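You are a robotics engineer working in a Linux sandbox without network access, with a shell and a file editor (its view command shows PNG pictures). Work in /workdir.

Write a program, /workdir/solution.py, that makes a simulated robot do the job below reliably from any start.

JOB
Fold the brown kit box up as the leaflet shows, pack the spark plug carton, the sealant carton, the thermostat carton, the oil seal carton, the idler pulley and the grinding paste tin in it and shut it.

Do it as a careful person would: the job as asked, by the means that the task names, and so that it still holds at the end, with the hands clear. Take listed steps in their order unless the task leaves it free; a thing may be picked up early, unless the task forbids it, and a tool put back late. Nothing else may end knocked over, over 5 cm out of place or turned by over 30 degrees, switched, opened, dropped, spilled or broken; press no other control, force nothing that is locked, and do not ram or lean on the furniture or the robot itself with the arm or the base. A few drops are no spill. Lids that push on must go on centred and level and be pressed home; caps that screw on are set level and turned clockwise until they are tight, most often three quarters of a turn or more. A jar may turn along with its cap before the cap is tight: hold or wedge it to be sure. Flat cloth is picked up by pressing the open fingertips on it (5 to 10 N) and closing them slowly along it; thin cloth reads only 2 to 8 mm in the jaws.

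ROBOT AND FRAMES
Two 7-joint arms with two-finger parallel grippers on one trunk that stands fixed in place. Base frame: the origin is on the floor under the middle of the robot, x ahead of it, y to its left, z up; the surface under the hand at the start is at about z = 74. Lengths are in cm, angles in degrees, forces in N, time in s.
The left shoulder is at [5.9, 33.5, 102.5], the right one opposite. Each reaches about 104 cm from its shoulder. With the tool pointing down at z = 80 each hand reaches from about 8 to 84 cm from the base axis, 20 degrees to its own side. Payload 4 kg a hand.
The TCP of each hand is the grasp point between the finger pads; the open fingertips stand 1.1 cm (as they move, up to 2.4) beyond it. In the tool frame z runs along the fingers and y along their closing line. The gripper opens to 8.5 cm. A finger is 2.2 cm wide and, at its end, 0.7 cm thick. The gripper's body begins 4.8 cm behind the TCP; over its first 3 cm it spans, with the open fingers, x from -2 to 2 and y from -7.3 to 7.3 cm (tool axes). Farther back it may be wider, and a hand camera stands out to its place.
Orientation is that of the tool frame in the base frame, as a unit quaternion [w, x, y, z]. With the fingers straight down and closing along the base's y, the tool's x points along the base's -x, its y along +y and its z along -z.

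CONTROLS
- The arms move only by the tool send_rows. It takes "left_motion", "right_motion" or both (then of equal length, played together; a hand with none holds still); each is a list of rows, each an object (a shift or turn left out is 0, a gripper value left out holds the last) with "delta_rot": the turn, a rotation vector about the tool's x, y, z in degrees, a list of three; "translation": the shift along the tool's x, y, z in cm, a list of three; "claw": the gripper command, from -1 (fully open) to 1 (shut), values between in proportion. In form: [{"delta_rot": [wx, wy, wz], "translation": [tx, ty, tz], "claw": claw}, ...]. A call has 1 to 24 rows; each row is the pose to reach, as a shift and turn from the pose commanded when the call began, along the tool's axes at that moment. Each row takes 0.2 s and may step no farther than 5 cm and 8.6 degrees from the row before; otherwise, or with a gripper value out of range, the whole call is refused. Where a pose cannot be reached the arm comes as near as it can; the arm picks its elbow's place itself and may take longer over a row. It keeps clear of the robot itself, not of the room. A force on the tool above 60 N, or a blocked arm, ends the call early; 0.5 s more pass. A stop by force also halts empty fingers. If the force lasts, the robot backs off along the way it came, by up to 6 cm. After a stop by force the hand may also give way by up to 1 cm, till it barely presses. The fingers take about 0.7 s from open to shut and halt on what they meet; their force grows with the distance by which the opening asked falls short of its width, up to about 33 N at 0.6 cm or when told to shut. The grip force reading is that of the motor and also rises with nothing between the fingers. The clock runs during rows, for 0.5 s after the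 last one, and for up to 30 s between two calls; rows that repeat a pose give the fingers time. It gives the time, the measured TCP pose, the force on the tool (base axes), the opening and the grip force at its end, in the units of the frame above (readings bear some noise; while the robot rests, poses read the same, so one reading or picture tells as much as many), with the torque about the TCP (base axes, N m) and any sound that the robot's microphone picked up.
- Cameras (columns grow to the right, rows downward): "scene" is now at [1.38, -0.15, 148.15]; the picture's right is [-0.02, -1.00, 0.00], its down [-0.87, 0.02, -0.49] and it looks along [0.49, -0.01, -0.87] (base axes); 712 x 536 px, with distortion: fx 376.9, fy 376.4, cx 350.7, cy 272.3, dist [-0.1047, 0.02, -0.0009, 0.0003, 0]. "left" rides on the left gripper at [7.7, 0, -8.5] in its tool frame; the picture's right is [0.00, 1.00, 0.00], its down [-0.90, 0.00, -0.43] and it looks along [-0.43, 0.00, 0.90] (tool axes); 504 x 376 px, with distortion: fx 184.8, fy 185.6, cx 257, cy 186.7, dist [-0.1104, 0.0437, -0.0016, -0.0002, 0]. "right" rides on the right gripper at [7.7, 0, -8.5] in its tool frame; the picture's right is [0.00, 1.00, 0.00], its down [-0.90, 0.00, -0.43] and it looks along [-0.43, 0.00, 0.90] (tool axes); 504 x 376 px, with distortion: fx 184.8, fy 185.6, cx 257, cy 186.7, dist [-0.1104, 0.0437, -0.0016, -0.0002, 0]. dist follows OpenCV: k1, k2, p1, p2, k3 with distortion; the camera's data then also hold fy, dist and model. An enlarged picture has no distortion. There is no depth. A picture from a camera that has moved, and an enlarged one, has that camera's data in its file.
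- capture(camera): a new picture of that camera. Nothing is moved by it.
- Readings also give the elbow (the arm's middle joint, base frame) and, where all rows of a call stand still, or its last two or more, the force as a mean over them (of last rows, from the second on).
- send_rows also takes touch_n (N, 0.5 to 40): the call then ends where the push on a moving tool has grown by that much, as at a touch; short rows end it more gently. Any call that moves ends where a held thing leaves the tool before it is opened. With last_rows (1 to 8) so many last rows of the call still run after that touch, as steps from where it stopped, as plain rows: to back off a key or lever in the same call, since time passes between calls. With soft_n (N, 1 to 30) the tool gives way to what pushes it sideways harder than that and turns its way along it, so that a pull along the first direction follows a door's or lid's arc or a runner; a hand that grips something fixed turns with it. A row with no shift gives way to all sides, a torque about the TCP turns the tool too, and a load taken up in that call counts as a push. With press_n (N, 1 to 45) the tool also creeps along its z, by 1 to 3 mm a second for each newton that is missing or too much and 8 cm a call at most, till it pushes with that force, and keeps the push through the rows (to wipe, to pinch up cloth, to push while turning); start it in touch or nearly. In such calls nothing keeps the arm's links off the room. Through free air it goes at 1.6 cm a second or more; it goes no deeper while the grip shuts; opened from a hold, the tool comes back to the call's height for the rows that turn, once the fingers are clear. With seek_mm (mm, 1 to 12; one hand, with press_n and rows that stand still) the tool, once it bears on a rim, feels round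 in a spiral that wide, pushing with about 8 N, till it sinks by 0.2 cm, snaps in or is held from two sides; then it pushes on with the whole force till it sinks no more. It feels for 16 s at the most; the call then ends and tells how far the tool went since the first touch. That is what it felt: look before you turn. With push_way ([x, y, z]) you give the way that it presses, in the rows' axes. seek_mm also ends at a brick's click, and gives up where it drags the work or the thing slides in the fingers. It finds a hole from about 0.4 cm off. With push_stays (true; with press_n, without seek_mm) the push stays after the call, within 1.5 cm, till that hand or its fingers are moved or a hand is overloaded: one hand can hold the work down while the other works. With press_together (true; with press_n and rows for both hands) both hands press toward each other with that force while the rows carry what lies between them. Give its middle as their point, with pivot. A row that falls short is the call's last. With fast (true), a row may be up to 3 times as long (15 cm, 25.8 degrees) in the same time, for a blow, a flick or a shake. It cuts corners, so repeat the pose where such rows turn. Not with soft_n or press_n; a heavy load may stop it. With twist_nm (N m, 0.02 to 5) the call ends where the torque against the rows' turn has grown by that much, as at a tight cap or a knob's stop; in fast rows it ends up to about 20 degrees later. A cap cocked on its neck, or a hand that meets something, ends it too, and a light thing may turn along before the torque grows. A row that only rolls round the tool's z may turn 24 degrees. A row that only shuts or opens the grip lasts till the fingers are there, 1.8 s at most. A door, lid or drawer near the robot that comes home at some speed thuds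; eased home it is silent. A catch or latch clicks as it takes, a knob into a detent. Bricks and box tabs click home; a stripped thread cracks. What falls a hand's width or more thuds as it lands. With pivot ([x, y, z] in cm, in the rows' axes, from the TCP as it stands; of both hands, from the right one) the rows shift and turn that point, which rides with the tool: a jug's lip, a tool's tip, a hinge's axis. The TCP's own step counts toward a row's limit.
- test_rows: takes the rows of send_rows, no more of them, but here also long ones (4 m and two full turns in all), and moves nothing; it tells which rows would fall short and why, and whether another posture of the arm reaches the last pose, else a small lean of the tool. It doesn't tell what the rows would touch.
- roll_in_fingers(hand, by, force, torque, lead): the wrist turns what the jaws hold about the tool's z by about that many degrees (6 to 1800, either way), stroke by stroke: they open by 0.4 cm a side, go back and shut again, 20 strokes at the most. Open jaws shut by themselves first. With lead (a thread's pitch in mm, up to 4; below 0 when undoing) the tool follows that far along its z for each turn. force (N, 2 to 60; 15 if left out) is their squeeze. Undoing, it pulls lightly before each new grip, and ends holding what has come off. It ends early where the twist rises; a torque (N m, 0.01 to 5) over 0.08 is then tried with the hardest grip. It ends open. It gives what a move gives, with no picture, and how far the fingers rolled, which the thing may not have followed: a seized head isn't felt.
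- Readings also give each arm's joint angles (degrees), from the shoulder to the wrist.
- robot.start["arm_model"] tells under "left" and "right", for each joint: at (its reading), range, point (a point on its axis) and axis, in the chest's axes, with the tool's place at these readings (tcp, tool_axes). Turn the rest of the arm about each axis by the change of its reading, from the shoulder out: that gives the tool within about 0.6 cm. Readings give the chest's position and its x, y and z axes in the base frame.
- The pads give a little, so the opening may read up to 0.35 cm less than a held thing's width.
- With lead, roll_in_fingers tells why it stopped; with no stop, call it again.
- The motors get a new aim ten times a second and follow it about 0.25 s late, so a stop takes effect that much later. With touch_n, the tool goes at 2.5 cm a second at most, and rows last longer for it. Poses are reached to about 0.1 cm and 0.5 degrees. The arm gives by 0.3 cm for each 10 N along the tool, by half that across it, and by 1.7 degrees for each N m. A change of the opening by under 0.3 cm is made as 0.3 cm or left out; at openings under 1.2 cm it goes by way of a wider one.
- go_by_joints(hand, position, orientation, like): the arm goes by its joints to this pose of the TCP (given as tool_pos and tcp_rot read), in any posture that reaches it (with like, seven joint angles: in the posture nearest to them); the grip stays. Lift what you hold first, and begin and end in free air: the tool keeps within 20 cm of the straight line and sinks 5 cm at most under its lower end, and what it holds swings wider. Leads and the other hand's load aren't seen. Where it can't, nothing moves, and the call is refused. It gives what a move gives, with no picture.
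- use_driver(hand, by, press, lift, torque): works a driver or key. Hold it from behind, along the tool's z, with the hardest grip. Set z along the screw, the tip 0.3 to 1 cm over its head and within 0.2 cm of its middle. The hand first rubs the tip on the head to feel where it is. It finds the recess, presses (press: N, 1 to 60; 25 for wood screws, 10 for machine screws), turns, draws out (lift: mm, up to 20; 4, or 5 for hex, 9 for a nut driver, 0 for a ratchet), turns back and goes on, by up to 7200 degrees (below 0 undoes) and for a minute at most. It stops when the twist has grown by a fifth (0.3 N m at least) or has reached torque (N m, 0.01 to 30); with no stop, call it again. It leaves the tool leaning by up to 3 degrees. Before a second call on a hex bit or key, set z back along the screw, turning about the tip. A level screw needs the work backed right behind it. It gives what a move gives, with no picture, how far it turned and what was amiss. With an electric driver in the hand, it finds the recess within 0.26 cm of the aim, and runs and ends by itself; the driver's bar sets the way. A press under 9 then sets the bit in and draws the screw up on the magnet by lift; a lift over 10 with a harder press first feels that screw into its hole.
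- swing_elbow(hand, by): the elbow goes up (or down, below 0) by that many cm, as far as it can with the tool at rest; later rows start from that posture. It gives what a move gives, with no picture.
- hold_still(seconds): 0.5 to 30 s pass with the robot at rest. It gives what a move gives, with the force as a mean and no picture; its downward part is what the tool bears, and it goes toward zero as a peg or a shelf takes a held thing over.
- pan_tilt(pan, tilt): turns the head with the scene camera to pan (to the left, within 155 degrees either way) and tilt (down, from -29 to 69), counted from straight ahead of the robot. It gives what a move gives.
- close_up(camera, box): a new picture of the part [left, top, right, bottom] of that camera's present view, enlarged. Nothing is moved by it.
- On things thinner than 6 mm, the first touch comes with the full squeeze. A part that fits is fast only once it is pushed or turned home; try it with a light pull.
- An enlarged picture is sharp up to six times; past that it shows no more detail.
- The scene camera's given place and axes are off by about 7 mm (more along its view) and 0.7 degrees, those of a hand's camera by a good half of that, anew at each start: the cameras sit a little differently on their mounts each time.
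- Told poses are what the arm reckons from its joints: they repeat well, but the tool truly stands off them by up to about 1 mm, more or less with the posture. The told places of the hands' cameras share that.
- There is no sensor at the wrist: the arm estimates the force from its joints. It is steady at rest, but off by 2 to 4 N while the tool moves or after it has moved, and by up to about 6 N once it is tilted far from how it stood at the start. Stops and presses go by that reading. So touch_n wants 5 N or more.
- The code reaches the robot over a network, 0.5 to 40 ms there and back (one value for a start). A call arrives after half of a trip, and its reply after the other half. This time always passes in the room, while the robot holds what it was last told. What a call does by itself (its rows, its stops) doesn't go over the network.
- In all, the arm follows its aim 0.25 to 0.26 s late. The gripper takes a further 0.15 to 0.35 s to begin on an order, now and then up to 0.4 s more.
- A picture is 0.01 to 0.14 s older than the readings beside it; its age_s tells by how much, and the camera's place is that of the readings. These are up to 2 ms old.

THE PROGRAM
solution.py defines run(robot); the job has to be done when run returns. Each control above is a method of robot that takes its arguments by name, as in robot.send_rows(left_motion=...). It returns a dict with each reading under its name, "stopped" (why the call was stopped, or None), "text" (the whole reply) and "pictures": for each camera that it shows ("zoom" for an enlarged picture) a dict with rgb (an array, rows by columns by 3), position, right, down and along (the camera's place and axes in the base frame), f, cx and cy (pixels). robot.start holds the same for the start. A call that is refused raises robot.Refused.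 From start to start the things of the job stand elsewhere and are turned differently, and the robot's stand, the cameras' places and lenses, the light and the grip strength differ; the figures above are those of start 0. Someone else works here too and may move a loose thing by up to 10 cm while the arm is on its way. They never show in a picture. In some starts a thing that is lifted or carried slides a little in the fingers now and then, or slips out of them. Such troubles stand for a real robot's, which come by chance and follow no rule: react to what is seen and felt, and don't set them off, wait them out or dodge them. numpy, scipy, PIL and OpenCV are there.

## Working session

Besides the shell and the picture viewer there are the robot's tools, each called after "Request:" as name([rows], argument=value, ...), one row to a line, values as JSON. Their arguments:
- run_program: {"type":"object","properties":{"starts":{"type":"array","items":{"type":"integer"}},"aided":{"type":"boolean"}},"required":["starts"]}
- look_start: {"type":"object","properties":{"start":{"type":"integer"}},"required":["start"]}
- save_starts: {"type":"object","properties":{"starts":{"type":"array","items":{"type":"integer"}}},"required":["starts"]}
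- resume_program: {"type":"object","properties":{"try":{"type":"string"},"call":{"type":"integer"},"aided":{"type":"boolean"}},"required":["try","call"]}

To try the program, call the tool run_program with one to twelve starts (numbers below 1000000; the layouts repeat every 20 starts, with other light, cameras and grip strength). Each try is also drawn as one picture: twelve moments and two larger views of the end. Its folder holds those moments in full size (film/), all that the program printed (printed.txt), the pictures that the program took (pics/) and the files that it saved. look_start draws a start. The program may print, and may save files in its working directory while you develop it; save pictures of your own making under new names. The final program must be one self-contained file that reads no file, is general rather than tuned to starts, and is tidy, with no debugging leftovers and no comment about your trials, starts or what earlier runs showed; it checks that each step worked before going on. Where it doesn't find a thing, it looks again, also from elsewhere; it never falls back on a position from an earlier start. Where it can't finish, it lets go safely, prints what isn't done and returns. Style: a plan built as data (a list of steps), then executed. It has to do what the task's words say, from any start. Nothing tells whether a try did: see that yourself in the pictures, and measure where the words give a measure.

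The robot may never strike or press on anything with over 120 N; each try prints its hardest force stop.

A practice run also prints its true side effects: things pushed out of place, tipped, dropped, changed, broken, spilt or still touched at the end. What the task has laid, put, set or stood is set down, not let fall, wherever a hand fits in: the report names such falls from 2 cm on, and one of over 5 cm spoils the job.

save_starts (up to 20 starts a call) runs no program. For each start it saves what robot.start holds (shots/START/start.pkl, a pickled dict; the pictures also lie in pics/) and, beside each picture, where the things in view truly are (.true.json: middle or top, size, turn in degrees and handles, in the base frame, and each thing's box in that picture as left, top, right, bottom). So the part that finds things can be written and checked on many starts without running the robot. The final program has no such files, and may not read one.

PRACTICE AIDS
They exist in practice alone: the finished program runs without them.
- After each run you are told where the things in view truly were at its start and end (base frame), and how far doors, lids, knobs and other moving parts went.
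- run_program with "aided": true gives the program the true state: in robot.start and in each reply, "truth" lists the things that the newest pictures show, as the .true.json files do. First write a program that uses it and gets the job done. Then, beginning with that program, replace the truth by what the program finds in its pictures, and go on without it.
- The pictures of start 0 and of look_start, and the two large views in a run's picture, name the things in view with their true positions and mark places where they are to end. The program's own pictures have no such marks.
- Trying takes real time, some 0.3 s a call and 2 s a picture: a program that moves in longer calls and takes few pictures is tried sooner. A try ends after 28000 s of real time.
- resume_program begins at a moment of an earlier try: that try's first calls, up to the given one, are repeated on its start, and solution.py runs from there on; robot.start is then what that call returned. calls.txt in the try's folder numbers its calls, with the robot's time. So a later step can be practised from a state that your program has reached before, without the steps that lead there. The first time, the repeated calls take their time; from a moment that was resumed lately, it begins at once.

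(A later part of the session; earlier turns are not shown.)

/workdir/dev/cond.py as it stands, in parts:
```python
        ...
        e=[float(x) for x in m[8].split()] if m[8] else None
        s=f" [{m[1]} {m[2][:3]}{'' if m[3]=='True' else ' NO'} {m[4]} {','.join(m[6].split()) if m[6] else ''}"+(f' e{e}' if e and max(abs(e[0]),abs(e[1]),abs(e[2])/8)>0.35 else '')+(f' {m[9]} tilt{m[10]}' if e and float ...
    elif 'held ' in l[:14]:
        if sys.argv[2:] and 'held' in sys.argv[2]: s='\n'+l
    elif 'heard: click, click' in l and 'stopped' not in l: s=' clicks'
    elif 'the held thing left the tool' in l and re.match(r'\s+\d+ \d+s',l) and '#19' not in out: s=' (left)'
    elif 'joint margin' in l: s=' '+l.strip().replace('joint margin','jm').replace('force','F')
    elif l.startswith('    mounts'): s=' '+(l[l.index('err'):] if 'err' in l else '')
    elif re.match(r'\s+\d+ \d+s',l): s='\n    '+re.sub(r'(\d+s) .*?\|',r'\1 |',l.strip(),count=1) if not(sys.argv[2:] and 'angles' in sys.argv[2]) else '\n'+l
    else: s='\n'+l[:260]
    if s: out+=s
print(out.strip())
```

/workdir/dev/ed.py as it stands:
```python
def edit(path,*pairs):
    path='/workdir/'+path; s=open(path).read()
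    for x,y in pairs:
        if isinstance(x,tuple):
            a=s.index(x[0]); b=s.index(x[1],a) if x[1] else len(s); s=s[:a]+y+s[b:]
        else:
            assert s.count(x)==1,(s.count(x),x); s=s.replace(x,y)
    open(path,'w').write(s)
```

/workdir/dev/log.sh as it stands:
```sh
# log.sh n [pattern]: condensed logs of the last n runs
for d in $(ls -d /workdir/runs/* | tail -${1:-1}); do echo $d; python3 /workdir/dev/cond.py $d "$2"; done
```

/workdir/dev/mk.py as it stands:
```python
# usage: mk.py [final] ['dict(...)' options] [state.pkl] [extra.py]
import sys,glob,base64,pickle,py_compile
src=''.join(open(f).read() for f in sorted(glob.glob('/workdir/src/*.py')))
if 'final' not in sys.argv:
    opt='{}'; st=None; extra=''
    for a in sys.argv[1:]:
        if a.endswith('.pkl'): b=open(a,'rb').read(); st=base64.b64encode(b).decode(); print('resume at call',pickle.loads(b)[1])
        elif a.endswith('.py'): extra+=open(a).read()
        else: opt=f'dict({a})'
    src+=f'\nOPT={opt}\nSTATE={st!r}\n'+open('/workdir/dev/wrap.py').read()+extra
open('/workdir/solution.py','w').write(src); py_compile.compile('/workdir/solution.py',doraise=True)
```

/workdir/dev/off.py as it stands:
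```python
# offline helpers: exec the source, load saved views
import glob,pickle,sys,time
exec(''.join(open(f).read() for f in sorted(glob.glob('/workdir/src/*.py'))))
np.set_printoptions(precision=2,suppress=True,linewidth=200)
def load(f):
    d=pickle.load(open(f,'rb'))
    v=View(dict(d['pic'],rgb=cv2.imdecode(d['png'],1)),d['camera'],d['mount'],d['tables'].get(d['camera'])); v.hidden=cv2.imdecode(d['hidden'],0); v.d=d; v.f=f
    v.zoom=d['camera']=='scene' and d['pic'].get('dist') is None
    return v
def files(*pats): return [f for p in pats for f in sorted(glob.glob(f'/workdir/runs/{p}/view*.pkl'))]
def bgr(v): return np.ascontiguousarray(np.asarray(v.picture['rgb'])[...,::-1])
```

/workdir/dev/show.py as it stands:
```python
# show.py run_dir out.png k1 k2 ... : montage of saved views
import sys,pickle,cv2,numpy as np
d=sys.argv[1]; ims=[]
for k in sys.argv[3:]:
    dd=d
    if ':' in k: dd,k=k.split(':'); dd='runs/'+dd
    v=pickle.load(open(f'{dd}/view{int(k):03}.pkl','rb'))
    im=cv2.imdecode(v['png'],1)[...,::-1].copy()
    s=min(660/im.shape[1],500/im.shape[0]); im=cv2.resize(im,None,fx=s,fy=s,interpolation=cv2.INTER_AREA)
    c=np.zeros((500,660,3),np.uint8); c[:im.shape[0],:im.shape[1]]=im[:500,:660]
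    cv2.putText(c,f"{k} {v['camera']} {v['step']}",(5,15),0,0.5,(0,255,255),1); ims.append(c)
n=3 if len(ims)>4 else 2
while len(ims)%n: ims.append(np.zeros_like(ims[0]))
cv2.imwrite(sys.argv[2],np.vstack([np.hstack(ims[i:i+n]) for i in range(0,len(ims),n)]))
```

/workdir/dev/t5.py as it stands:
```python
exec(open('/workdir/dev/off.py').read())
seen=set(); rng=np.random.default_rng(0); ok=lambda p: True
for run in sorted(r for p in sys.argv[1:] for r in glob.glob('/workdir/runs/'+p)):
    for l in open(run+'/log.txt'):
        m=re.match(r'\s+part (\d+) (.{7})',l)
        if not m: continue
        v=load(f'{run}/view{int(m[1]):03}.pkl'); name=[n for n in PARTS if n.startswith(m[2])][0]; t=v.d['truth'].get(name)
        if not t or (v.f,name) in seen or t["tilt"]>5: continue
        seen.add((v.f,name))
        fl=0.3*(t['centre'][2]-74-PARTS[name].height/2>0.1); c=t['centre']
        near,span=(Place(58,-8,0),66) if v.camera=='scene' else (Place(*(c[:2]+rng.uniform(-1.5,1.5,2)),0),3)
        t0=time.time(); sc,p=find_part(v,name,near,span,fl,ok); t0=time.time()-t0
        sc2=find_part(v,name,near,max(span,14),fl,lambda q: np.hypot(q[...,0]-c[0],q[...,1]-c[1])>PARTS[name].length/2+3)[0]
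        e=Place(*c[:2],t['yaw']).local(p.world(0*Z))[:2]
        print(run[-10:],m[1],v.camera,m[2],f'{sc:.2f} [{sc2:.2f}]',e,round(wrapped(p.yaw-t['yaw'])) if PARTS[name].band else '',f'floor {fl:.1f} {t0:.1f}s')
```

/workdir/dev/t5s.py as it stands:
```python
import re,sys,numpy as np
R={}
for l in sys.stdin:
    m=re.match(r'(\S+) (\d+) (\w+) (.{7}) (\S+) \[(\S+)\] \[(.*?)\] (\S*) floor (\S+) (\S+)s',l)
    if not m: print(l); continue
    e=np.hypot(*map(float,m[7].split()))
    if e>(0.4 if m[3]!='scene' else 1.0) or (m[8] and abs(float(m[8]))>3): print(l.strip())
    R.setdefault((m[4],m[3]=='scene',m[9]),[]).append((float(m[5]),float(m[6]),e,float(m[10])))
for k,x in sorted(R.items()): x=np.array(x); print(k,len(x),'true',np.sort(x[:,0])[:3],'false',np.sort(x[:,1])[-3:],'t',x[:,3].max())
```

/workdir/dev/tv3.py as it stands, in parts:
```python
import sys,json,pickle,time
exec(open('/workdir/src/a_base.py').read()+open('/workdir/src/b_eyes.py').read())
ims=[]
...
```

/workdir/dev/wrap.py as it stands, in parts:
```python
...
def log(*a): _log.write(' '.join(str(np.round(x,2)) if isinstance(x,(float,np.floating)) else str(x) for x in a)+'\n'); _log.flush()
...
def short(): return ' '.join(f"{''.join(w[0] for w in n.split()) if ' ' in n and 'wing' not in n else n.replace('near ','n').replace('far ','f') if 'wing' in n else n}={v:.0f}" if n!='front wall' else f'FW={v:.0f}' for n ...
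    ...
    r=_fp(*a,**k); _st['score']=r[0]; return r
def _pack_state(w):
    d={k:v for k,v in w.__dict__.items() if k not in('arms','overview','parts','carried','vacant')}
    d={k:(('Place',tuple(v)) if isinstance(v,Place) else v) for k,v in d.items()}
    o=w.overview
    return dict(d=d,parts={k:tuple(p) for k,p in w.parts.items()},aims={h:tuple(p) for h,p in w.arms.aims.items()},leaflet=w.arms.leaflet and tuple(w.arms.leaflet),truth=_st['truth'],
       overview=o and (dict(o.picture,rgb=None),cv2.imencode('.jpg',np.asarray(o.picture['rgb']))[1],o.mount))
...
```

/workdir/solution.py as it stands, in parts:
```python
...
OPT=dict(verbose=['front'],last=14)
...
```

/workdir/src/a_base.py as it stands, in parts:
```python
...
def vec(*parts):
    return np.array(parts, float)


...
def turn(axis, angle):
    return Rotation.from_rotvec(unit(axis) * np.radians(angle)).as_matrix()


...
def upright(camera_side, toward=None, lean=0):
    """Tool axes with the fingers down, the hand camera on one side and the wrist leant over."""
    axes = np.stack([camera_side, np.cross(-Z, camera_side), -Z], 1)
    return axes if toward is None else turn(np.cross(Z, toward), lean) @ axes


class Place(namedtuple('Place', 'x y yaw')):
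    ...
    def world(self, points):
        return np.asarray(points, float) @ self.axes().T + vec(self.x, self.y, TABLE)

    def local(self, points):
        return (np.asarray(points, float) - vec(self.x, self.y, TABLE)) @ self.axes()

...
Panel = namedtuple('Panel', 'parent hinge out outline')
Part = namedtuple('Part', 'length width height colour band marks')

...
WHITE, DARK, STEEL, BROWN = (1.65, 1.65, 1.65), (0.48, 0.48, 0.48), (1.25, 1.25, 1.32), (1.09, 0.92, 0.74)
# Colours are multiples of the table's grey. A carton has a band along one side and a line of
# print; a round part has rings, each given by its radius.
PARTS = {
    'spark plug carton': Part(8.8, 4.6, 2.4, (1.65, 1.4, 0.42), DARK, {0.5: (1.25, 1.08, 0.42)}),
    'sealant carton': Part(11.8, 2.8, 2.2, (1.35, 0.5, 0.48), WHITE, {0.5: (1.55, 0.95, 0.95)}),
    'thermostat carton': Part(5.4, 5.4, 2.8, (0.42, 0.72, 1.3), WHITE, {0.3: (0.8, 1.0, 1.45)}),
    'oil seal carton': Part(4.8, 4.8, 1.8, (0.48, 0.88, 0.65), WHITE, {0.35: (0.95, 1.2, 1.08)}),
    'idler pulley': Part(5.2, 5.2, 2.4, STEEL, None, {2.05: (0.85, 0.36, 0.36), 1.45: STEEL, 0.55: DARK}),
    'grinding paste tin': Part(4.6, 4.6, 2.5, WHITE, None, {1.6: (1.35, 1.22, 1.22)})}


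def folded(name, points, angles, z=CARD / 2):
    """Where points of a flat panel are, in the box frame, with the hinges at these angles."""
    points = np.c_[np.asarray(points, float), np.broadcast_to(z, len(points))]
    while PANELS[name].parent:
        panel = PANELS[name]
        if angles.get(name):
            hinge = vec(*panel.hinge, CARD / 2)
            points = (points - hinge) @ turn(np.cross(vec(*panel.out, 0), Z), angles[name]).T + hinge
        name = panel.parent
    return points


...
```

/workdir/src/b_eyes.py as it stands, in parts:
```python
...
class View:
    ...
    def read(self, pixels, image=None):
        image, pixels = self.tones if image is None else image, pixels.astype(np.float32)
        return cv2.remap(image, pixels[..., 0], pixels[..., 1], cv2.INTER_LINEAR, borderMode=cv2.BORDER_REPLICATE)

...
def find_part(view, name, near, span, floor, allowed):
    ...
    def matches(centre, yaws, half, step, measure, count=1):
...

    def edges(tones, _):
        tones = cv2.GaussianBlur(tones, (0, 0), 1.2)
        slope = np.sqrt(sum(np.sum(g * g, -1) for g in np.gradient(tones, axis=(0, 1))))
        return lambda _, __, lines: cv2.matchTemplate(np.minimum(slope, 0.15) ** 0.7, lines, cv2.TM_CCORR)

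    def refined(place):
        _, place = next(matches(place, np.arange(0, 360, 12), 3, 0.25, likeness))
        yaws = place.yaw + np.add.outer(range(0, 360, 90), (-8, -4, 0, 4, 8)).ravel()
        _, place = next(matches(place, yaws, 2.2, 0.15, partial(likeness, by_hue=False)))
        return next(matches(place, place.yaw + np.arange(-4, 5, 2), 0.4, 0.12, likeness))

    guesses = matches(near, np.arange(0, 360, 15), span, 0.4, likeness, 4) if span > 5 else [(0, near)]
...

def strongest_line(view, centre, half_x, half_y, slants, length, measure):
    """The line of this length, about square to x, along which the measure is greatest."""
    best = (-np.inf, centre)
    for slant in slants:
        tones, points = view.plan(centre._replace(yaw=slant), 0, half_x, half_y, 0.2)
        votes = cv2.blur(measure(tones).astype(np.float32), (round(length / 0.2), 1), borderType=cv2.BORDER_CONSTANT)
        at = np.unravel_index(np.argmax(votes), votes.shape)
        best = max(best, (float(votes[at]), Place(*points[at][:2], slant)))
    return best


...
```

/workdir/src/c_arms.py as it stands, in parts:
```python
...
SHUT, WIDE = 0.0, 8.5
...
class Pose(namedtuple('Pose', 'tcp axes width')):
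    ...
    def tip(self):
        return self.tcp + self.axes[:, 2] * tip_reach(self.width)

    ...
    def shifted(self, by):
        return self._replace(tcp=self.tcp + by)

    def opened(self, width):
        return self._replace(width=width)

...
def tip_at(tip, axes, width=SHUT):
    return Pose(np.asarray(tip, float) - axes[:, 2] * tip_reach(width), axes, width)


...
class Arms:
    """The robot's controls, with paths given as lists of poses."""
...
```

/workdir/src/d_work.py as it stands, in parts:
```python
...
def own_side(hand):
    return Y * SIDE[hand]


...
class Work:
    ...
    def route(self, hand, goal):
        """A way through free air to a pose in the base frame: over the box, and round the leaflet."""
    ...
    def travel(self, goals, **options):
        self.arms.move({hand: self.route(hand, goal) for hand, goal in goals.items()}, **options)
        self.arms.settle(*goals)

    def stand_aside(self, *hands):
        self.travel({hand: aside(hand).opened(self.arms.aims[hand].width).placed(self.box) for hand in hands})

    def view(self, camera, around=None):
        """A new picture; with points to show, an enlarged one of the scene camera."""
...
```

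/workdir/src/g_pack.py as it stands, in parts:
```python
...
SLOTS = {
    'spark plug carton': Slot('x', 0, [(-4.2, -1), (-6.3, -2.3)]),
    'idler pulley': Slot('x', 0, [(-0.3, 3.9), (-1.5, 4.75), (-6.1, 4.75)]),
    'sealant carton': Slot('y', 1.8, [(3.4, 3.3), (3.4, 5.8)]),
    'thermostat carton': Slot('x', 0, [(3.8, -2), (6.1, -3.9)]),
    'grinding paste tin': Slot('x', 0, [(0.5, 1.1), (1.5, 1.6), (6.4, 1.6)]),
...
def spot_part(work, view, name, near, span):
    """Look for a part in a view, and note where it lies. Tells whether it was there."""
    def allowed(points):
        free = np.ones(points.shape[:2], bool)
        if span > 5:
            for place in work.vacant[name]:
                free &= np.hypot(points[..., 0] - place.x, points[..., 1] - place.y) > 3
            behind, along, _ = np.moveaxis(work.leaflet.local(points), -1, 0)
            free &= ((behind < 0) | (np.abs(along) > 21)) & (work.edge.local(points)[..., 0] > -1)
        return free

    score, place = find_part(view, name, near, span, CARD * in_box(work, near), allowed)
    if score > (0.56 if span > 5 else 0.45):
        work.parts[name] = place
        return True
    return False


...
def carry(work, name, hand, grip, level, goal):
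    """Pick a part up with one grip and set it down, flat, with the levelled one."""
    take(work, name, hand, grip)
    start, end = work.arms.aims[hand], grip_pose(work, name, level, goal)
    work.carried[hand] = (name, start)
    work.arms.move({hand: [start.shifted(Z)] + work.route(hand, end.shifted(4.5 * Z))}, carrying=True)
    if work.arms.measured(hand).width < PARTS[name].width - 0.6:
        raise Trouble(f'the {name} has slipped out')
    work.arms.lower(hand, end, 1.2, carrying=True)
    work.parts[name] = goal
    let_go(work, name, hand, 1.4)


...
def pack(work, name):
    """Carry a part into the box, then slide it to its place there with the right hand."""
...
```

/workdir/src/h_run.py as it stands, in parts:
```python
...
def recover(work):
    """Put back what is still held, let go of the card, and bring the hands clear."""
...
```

```bash
cd /workdir; cp src/b_eyes.py /tmp/b2.bak; python3 - <<'E'
import sys; sys.path.insert(0,'dev')
from ed import edit
edit('src/b_eyes.py',
(("    def edges(tones","    def refined"),'''    def edges(tones, _):
        def slopes(image, least):
            slope = np.array(np.gradient(cv2.GaussianBlur(image, (0, 0), 1.2), axis=(0, 1)), np.float32)
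            size = np.sqrt(np.sum(slope * slope, (0, -1), keepdims=True))
            return slope / (size + least)

        seen = slopes(tones, 0.02)
        return lambda look, _, lines: sum(cv2.matchTemplate(a, b * lines[..., None], cv2.TM_CCORR)
                                          for a, b in zip(seen, slopes(look, 1e-3))) / lines.sum()

'''),
(("        return next(matches(place, place.yaw + np.arange(-4, 5, 2)","def strongest_line"),'''        alike, place = next(matches(place, place.yaw + np.arange(-4, 5, 2), 0.4, 0.12, likeness))
        outlined, place = next(matches(place, place.yaw + np.arange(-4, 4.1, 1), 0.5, 0.06, edges))
        return (alike + outlined) / 2, place

    guesses = matches(near, np.arange(0, 360, 15), span, 0.4, likeness, 4) if span > 5 else [(0, near)]
    return max(refined(guess) for _, guess in guesses)


'''))
E
sed -i "s/        near,span=(Place/        if v.d['edge'] is None: continue\n        E=Place(*v.d['edge']); L=Place(*v.d['leaflet']); ok=lambda q: ((L.local(q)[...,0]<0)|(np.abs(L.local(q)[...,1])>21))\&(E.local(q)[...,0]>-1)\n        near,span=(Place/; s/lambda q: np.hypot(q/lambda q: ok(q)\&(np.hypot(q/; s/length\/2+3)\[0\]/length\/2+3))[0]/" dev/t5.py
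sed -i "s/'t',x\[:,3\].max()/'err',x[:,2].mean().round(2),x[:,2].max().round(2),'t',x[:,3].max()/" dev/t5s.py
(python3 dev/t5.py '062_start12[123]' > /tmp/o1.txt & python3 dev/t5.py '062_start12[467]' > /tmp/o2.txt; wait); cat /tmp/o1.txt /tmp/o2.txt | python3 dev/t5s.py
```

```text
2_start124 10 right spark p 0.08 [0.22] [ 0.12 -2.48] -140 floor 0.0 0.4s
2_start124 12 right grindin 0.30 [0.33] [ 0.74 -1.22]  floor 0.0 0.0s
2_start124 23 right spark p 0.10 [0.23] [-3.37 -2.43] 142 floor 0.0 0.4s
('grindin', False, '0.0') 10 true [0.3  0.68 0.76] false [0.4  0.41 0.43] err 0.22 1.43 t 0.1
('grindin', False, '0.3') 17 true [0.73 0.73 0.73] false [0.44 0.45 0.45] err 0.17 0.27 t 0.1
('grindin', True, '0.0') 13 true [0.65 0.71 0.78] false [0.43 0.43 0.44] err 0.25 0.61 t 0.3
('idler p', False, '0.0') 10 true [0.64 0.86 0.86] false [0.13 0.13 0.16] err 0.14 0.24 t 0.1
('idler p', False, '0.3') 17 true [0.73 0.74 0.76] false [0.16 0.17 0.17] err 0.17 0.34 t 0.1
('idler p', True, '0.0') 13 true [0.49 0.5  0.56] false [0.29 0.31 0.32] err 0.37 0.55 t 0.3
('oil sea', False, '0.0') 9 true [0.67 0.77 0.78] false [0.3  0.34 0.34] err 0.17 0.31 t 0.4
('oil sea', False, '0.3') 11 true [0.73 0.73 0.76] false [0.48 0.48 0.49] err 0.19 0.29 t 0.4
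('oil sea', True, '0.0') 14 true [0.75 0.75 0.76] false [0.53 0.54 0.54] err 0.35 0.54 t 1.9
('sealant', False, '0.0') 10 true [0.74 0.82 0.83] false [0.27 0.33 0.35] err 0.1 0.15 t 0.5
('sealant', False, '0.3') 17 true [0.68 0.68 0.71] false [0.42 0.42 0.44] err 0.17 0.31 t 0.6
('sealant', True, '0.0') 13 true [0.73 0.73 0.76] false [0.35 0.36 0.45] err 0.24 0.49 t 2.8
('spark p', False, '0.0') 16 true [0.08 0.1  0.67] false [0.26 0.26 0.28] err 0.56 4.15 t 0.5
('spark p', False, '0.3') 17 true [0.65 0.66 0.66] false [0.28 0.29 0.31] err 0.2 0.39 t 0.5
('spark p', True, '0.0') 13 true [0.66 0.66 0.67] false [0.3  0.38 0.4 ] err 0.3 0.54 t 2.2
('thermos', False, '0.0') 10 true [0.77 0.8  0.81] false [0.29 0.32 0.33] err 0.15 0.24 t 0.4
('thermos', False, '0.3') 17 true [0.71 0.72 0.73] false [0.37 0.39 0.41] err 0.18 0.34 t 0.4
('thermos', True, '0.0') 13 true [0.75 0.75 0.75] false [0.32 0.39 0.4 ] err 0.38 0.63 t 2.0
```

```bash
cd /workdir; python3 - <<'E'
import sys; sys.path.insert(0,'dev')
from ed import edit
edit('src/a_base.py',
("'length width height colour band marks')","'length width height colour band marks likeness')"),
(("# Colours are multiples","def folded"),'''# Colours are multiples of the table's grey. A carton has a band along one side and a line of
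# print; a round part has rings, each given by its radius. A match needs the likeness to count.
PARTS = {
    'spark plug carton': Part(8.8, 4.6, 2.4, (1.65, 1.4, 0.42), DARK, {0.5: (1.25, 1.08, 0.42)}, 0.52),
    'sealant carton': Part(11.8, 2.8, 2.2, (1.35, 0.5, 0.48), WHITE, {0.5: (1.55, 0.95, 0.95)}, 0.56),
    'thermostat carton': Part(5.4, 5.4, 2.8, (0.42, 0.72, 1.3), WHITE, {0.3: (0.8, 1.0, 1.45)}, 0.56),
    'oil seal carton': Part(4.8, 4.8, 1.8, (0.48, 0.88, 0.65), WHITE, {0.35: (0.95, 1.2, 1.08)}, 0.62),
    'idler pulley': Part(5.2, 5.2, 2.4, STEEL, None, {2.05: (0.85, 0.36, 0.36), 1.45: STEEL, 0.55: DARK}, 0.42),
    'grinding paste tin': Part(4.6, 4.6, 2.5, WHITE, None, {1.6: (1.35, 1.22, 1.22)}, 0.55)}


'''))
edit('src/g_pack.py',("    if score > (0.56 if span > 5 else 0.45):","    if score > PARTS[name].likeness:"))
edit('dev/wrap.py',("def _pack_state(w):",'''_send=Arms.send
def _s(self,rows,options):
    w=_st['work']
    for hand,(name,_) in w.carried.items():
        ys=OPT.get('slip',{}).get(name[:3])
        if ys and hand in rows and len(rows[hand])>5 and not options:
            y=[w.box.local(p.tip())[1] for p in rows[hand]]; k=int(np.argmin(np.abs(np.array(y)-ys[0])))
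            if abs(y[k]-ys[0])<3:
                log('    INJECT',name,w.box.local(rows[hand][k].tip())); ys.pop(0)
                rows={hand:[p.opened(PARTS[name].width+1.2) if k<=i<k+3 else p for i,p in enumerate(rows[hand]+rows[hand][-1:]*min(4,24-len(rows[hand])))]}
                _send(self,rows,options); return 'the held thing left the tool (injected)'
    return _send(self,rows,options)
Arms.send=_s
def _pack_state(w):'''))
E
cat > dev/x_drop.py <<'E'

def extra(work):
    for name in SLOTS:
        try: pack(work,name); continue
        except Trouble as t: log('!!',t)
        work.carried.clear(); recover(work); work.view('scene')
        t=_st['truth'][name]; c=work.box.local(t['centre']); log('   LIES',name,c,'yaw',t['yaw'],'tilt',t['tilt'],short())
        hand='left' if c[1]>8 else 'right'
        for sw in (-60,0,60):
            ax=turn(Z,sw)@upright(own_side(hand))
            try: work.travel({hand:tip_at(work.box.world(vec(c[0],c[1],max(c[2],2)+12)),ax,WIDE)}); v=work.view(hand)
            except Trouble as t: log('!!',t)
        log('   views to',v.k)
        work.stand_aside(hand)
E
python3 dev/mk.py "last=18,slip={'spa':[20],'idl':[-9],'sea':[9],'the':[-7],'gri':[14],'oil':[-5]}" runs/062_start123/state19.pkl dev/x_drop.py
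```

```text
resume at call 165
```

Request:
resume_program(try="062_start123", call=165, aided=true)

```text
start 123: the program ran to its end; ended at 542 s after 109 calls; force stops 0; side effects: kit pulley was dropped, not set down; kit sealant was dropped, not set down; kit plugs was dropped, not set down; kit stat was dropped, not set down; kit seal was dropped, not set down; spark plug carton was let fall 18 cm into its place; picture: runs/064_start123/film.png
truly, at the start (base frame, cm): brown kit box middle [55.3, -21.7, 74.1], turned 28.0 degrees; spark plug carton middle [51.0, 21.3, 75.2], turned -13.0 degrees; brown kit box inside top [55.2, -21.5, 74.3], turned 28.0 degrees; sealant carton middle [50.4, 32.1, 75.1], turned -15.0 degrees; thermostat carton middle [56.6, -49.1, 75.4], turned 117.0 degrees; oil seal carton middle [68.9, -42.3, 74.9], turned -153.0 degrees; idler pulley middle [63.8, -57.9, 75.2], turned -91.0 degrees; grinding paste tin middle [65.3, 28.4, 75.2], turned -121.0 degrees; brown kit box left front ear middle [48.6, -37.4, 74.1], turned to -0.0 degrees (shut 90.0, open 0.0); brown kit box front wall middle [60.4, -31.2, 74.1], turned to -0.0 degrees (shut 90.0, open 0.0); brown kit box wall top middle [61.8, -33.9, 74.1], turned to -0.0 degrees (shut 90.0, open 0.0); brown kit box inner wall middle [63.1, -36.5, 74.1], turned to -0.0 degrees (shut 90.0, open 0.0); brown kit box left side middle [43.5, -27.9, 74.1], turned to 0.0 degrees (shut 90.0, open 0.0); brown kit box right lid wing middle [56.0, 3.0, 74.1], turned to 0.0 degrees (shut 90.0, open 0.0); brown kit box lid flap middle [40.7, 5.7, 74.1], turned to 0.0 degrees (shut 90.0, open 0.0); brown kit box lid middle [45.4, -3.0, 74.1], turned to -0.0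 degrees (shut 90.0, open 0.0)
truly, at the end (base frame, cm): brown kit box middle [51.1, -10.5, 74.1], turned 9.0 degrees; spark plug carton middle [61.2, 14.9, 76.3], turned -73.0 degrees; brown kit box inside top [51.1, -10.4, 74.3], turned 9.0 degrees; sealant carton middle [53.6, -6.5, 75.4], turned 5.0 degrees; thermostat carton middle [56.7, -10.2, 77.0], turned -88.0 degrees; oil seal carton middle [56.9, -14.5, 76.7], turned 98.0 degrees; idler pulley middle [52.9, -16.1, 76.9], turned -170.0 degrees; grinding paste tin middle [70.7, 33.8, 75.2], turned -49.0 degrees; brown kit box lid flap middle [47.1, 14.7, 86.9], turned to 67.9 degrees (shut 90.0, open 0.0); brown kit box lid middle [48.1, 8.5, 80.8], turned to -0.5 degrees (shut 90.0, open 0.0); brown kit box wall top middle [52.4, -18.3, 79.5], turned to 83.2 degrees (shut 90.0, open 0.0); brown kit box right lid wing middle [58.2, 9.4, 82.7], turned to 91.7 degrees (shut 90.0, open 0.0); brown kit box left lid wing middle [38.2, 6.2, 82.7], turned to 91.5 degrees (shut 90.0, open 0.0); brown kit box front wall middle [52.4, -18.6, 76.8], turned to 89.5 degrees (shut 90.0, open 0.0); brown kit box inner wall middle [52.3, -17.9, 76.9], turned to 96.0 degrees (shut 90.0, open 0.0); brown kit box back wall middle [49.5, -0.2, 75.5], turned to 31.1 degrees (shut 90.0, open 0.0)
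truly, parts that move: brown kit box left front ear turns from 90 (shut) to 0 (open) degrees: -0 at the start, -77.8 to 160.7 on the way, 89.6 at the end; brown kit box front wall turns from 90 (shut) to 0 (open) degrees: -0 at the start, -0.1 to 90.5 on the way, 89.5 at the end; brown kit box wall top turns from 90 (shut) to 0 (open) degrees: -0 at the start, -1.5 to 83.7 on the way, 83.2 at the end; brown kit box inner wall turns from 90 (shut) to 0 (open) degrees: -0 at the start, -0 to 133.2 on the way, 96 at the end; brown kit box left side turns from 90 (shut) to 0 (open) degrees: 0 at the start, 0 to 160.9 on the way, 89.2 at the end; brown kit box right lid wing turns from 90 (shut) to 0 (open) degrees: 0 at the start, 0 to 162.3 on the way, 91.7 at the end; brown kit box lid flap turns from 90 (shut) to 0 (open) degrees: 0 at the start, 0 to 122 on the way, 67.9 at the end; brown kit box lid turns from 90 (shut) to 0 (open) degrees: -0 at the start, -1.9 to 8.3 on the way, -0.5 at the end
```

```bash
cd /workdir; grep -E "INJECT|LIES|views to|!!|look" runs/064_start123/log.txt | cut -c1-200; python3 dev/show.py runs/064_start123 /tmp/a.png $(grep "views to" runs/064_start123/log.txt | awk '{print $3-1}')
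```

```text
    look 2 agree 1.00 moved [-0.    0.01  0.11] err [ 0.07 -0.19 -0.17]
    INJECT spark plug carton [12.01 20.32 20.25]
!! the held thing left the tool (injected)
   LIES spark plug carton [10.92 24.52  2.3 ] yaw -73.0 tilt 90 FW=90 wt=84 iw=96 flap=68 nfe=90 fwing=92 ffe=90
   views to 6
    look 8 agree 0.99 moved [ 0.5 -0.9  7.9] err [ 0.06 -0.19 -0.28]
    INJECT idler pulley [ 1.05 -9.23  9.  ]
!! the held thing left the tool (injected)
   LIES idler pulley [ 1.09 -5.64  2.9 ] yaw -171.0 tilt 90 FW=90 wt=83 iw=96 flap=68 nwing=92 fwing=92 ffe=90
   views to 12
    look 14 agree 0.99 moved [0.   0.   0.01] err [ 0.06 -0.19 -0.3 ]
    INJECT sealant carton [ 1.89  7.73 20.25]
!! the held thing left the tool (injected)
   LIES sealant carton [3.03 3.67 1.4 ] yaw 6.0 tilt 0 FW=90 wt=83 iw=96 bw=31 flap=68 nwing=92 fwing=92
   views to 18
    look 20 agree 0.99 moved [ 0.01  0.   -0.01] err [ 0.07 -0.19 -0.28]
    INJECT thermostat carton [ 3.3  -6.09  9.  ]
!! the held thing left the tool (injected)
   LIES thermostat carton [ 5.42 -0.45  3.  ] yaw -87.0 tilt 90 FW=90 wt=83 iw=96 flap=68 nwing=92 nfe=90 fwing=92
   views to 24
    look 26 agree 0.99 moved [ 0. -0. -0.] err [ 0.07 -0.19 -0.33]
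    INJECT grinding paste tin [ 5.02 13.21 20.25]
!! the held thing left the tool (injected)
   LIES grinding paste tin [26.11 40.98  1.2 ] yaw -49.0 tilt 180 FW=90 wt=83 iw=96 bw=31 flap=68 nwing=92 fwing=92
   views to 30
    look 32 agree 0.99 moved [-0.  0. -0.] err [ 0.07 -0.19 -0.32]
    INJECT oil seal carton [ 1.54 -6.05  9.  ]
!! the held thing left the tool (injected)
   LIES oil seal carton [ 5.08 -4.64  2.7 ] yaw 98.0 tilt 90 FW=90 wt=83 iw=96 bw=31 flap=68 nwing=92 fwing=92
   views to 36
```

View /tmp/a.png

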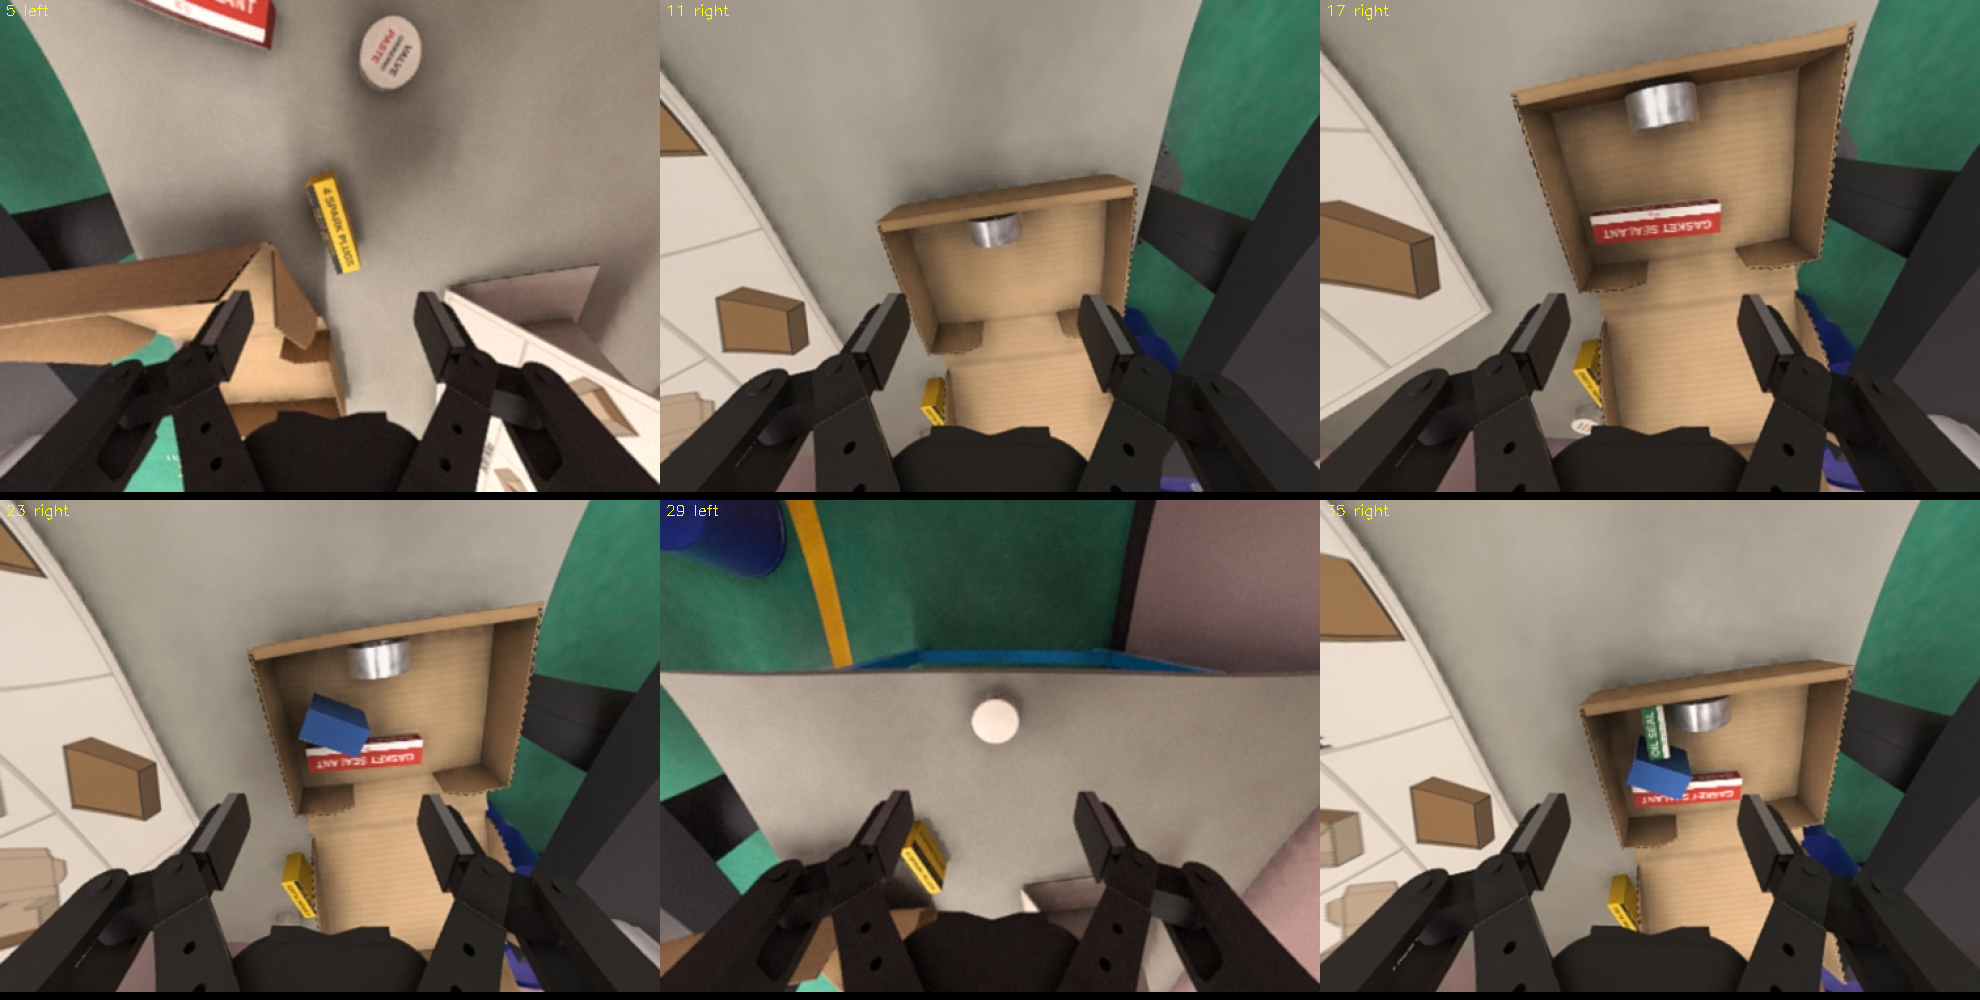

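```bash
cd /workdir; python3 - <<'E'
import sys; sys.path.insert(0,'dev')
from ed import edit
edit('src/g_pack.py',("work.route(hand, end.shifted(4.5 * Z))}, carrying=True)","work.route(hand, end.shifted(4.5 * Z))}, step=3.0, carrying=True)"))
s=open('dev/cond.py').read()
s=s.replace("""        s=f" [{m[1]} {m[2][:3]}""","""        quiet=m[3]=='True' and float(m[4])>0.66 and not(e and (max(abs(e[0]),abs(e[1]),abs(e[2])/8)>(0.65 if 'find' in step else 0.4) or float(m[10])>3)) and 'all' not in sys.argv[2]
        s='.' if quiet else f" [{m[1]} {m[2][:3]}""")
s=s.replace("m=re.match(r'#(\\d+) (.*) call (\\d+)',l); s=f'\\n#{m[1]} {m[2][-14:]}@{m[3]}' if int(m[1]) in (0,2,4,5,14,18) or int(m[1])>18 else f' #{m[1]}'","m=re.match(r'#(\\d+) (.*) call (\\d+)',l); step=m[2]; s=f' #{m[1]}'")
s=s.replace("""s=f" {m[3][:4] if m[3]!='None' else ''}>{m[4]}\"""","""s=f" {m[3][:4]}>{m[4]}" if m[3]!='None' and abs(float(m[3])-float(m[4]))>(11 if 'ear' in m[2] else 4.5) or m[2]=='lid' else ''""")
s=s.replace("elif 'joint margin' in l: s=","elif 'joint margin' in l and (int(re.search(r'\\((\\d+|-\\d+)',l)[1])>3 and float(l.split()[-1])<50): s=''\n    elif 'MOVED' in l or l.startswith('    box ['): s=''\n    elif 'joint margin' in l: s=")
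s=s.replace("    else: s='\\n'+l[:260]","    else: s='\\n'+l[:140]").replace("s=' (left)'","s=''").replace("s=' clicks'","s=''")
open('dev/cond.py','w').write(s)
E
bash dev/log.sh 3 | head -30; python3 dev/mk.py "save=1"
```

```text
/workdir/runs/062_start127
#0 err [0.04 0.17 0.7 ] #1 #2...... #3 #4.. #5 #6...... #7 #8 #9 #10 #11 #12 #13 #14
!! roll the front wall over the ears: the inner wall is not in the fingers.. [35 the 0.77 56.,-33.6 e[0.0, 0.5, 0.0]] [35 oil 0.79 77.6,-23.6 e[0.1, 0.5, 1.0]] [35 idl 0.71 71.5,-31.5 e[-0.1, 0.5, 0.0]]. #15 #16 #17 #18 #19... #20.. [59 idl 0.60 -6.3,4.9] #21.
!! pack the sealant carton: the sealant carton is not in the fingers [62 sea NO 0.22 47.,43.8 e[-7.0, -0.8, 4.0]].... #22... #23.. [74 gri 0.63 6.3,1.7] #24.. #25. [78 idl 0.61 -6.3,4.9].. [78 gri 0.62 6.3,1.6]. #26 94.4>92.0
END 646.5 FW=90 wt=85 iw=94 lid=94 flap=85 nfe=90 fw=90 ffe=90
/workdir/runs/063_start127
#14
    99 209s |l tip[0.  3.6 9. ] F[-1.  0.  2.] w0.00 |r tip[  0.  -20.7   9. ] F[ 1.  1. -0.] w0.00
    101 212s |l tip[-0.   3.5  1.5] F[ 1. -1.  4.] w0.00 |r tip[ -0.1 -20.8   1.5] F[0. 2. 1.] w0.00
    102 213s |l tip[0.1 3.4 0.7] F[-4.  5. 31.] w0.00
    103 217s |r tip[  0.  -16.9   4.5] F[ -1. -11.  12.] w0.00
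    104 220s |r tip[ -0.  -16.2   3.3] F[ 1. -6.  2.] w0.00
    105 223s |r tip[ -0.  -14.1   3.2] F[1. 2. 1.] w0.31
    106 226s |r tip[-0. -8.  9.] F[ 1. -5. -4.] w0.31
    107 230s |r tip[  4.4 -15.7   5.6] F[1. 1. 2.] w4.99
    108 233s |r tip[ 4.5 -7.5  6. ] F[ 2. -2.  5.] w3.19
    110 237s |l tip[0.3 3.5 0.7] F[-4.  7. 31.] w0.00 |r tip[ 4.7 -7.2  2.3] F[ 1. -1. 16.] w2.29
    111 239s |l tip[-6.5  3.9  7.9] F[ 2. -1.  1.] w0.00
    112 241s |l tip[-6.5 -8.3  6.1] F[-6.  8. 44.] w0.00
    113 244s |r tip[ 4.7 -8.   1.7] F[ 5. -3.  5.] w0.96
    114 245s |r tip[ 4.7 -7.8  1.6] F[ 3. -4.  4.] w1.71
    115 248s |r tip[ 4.7 -8.   1.6] F[ 2. -3.  6.] w0.96
    117 250s |l tip[-6.4  4.   9. ] F[ 0. -1.  2.] w0.00
    118 252s |r tip[ 4.5 -6.3  8. ] F[ 2. -0.  0.] w4.03
    119 255s |l tip[ 0.2 34.  13.9] F[-1. -1.  1.] w0.00 |r tip[  0.1 -23.   14.1] F[1. 1. 0.] w4.03
END 255.3 FW=90 wt=83 iw=96 nfe=90 ffe=90
/workdir/runs/064_start123Traceback (most recent call last):
  File "/workdir/dev/cond.py", line 13, in <module>
    quiet=m[3]=='True' and float(m[4])>0.66 and not(e and (max(abs(e[0]),abs(e[1]),abs(e[2])/8)>(0.65 if 'find' in step else 0.4) or float(m[10])>3)) and 'all' not in sys.argv[2]
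                                                                                                                   ^^^^
NameError: name 'step' is not defined
```

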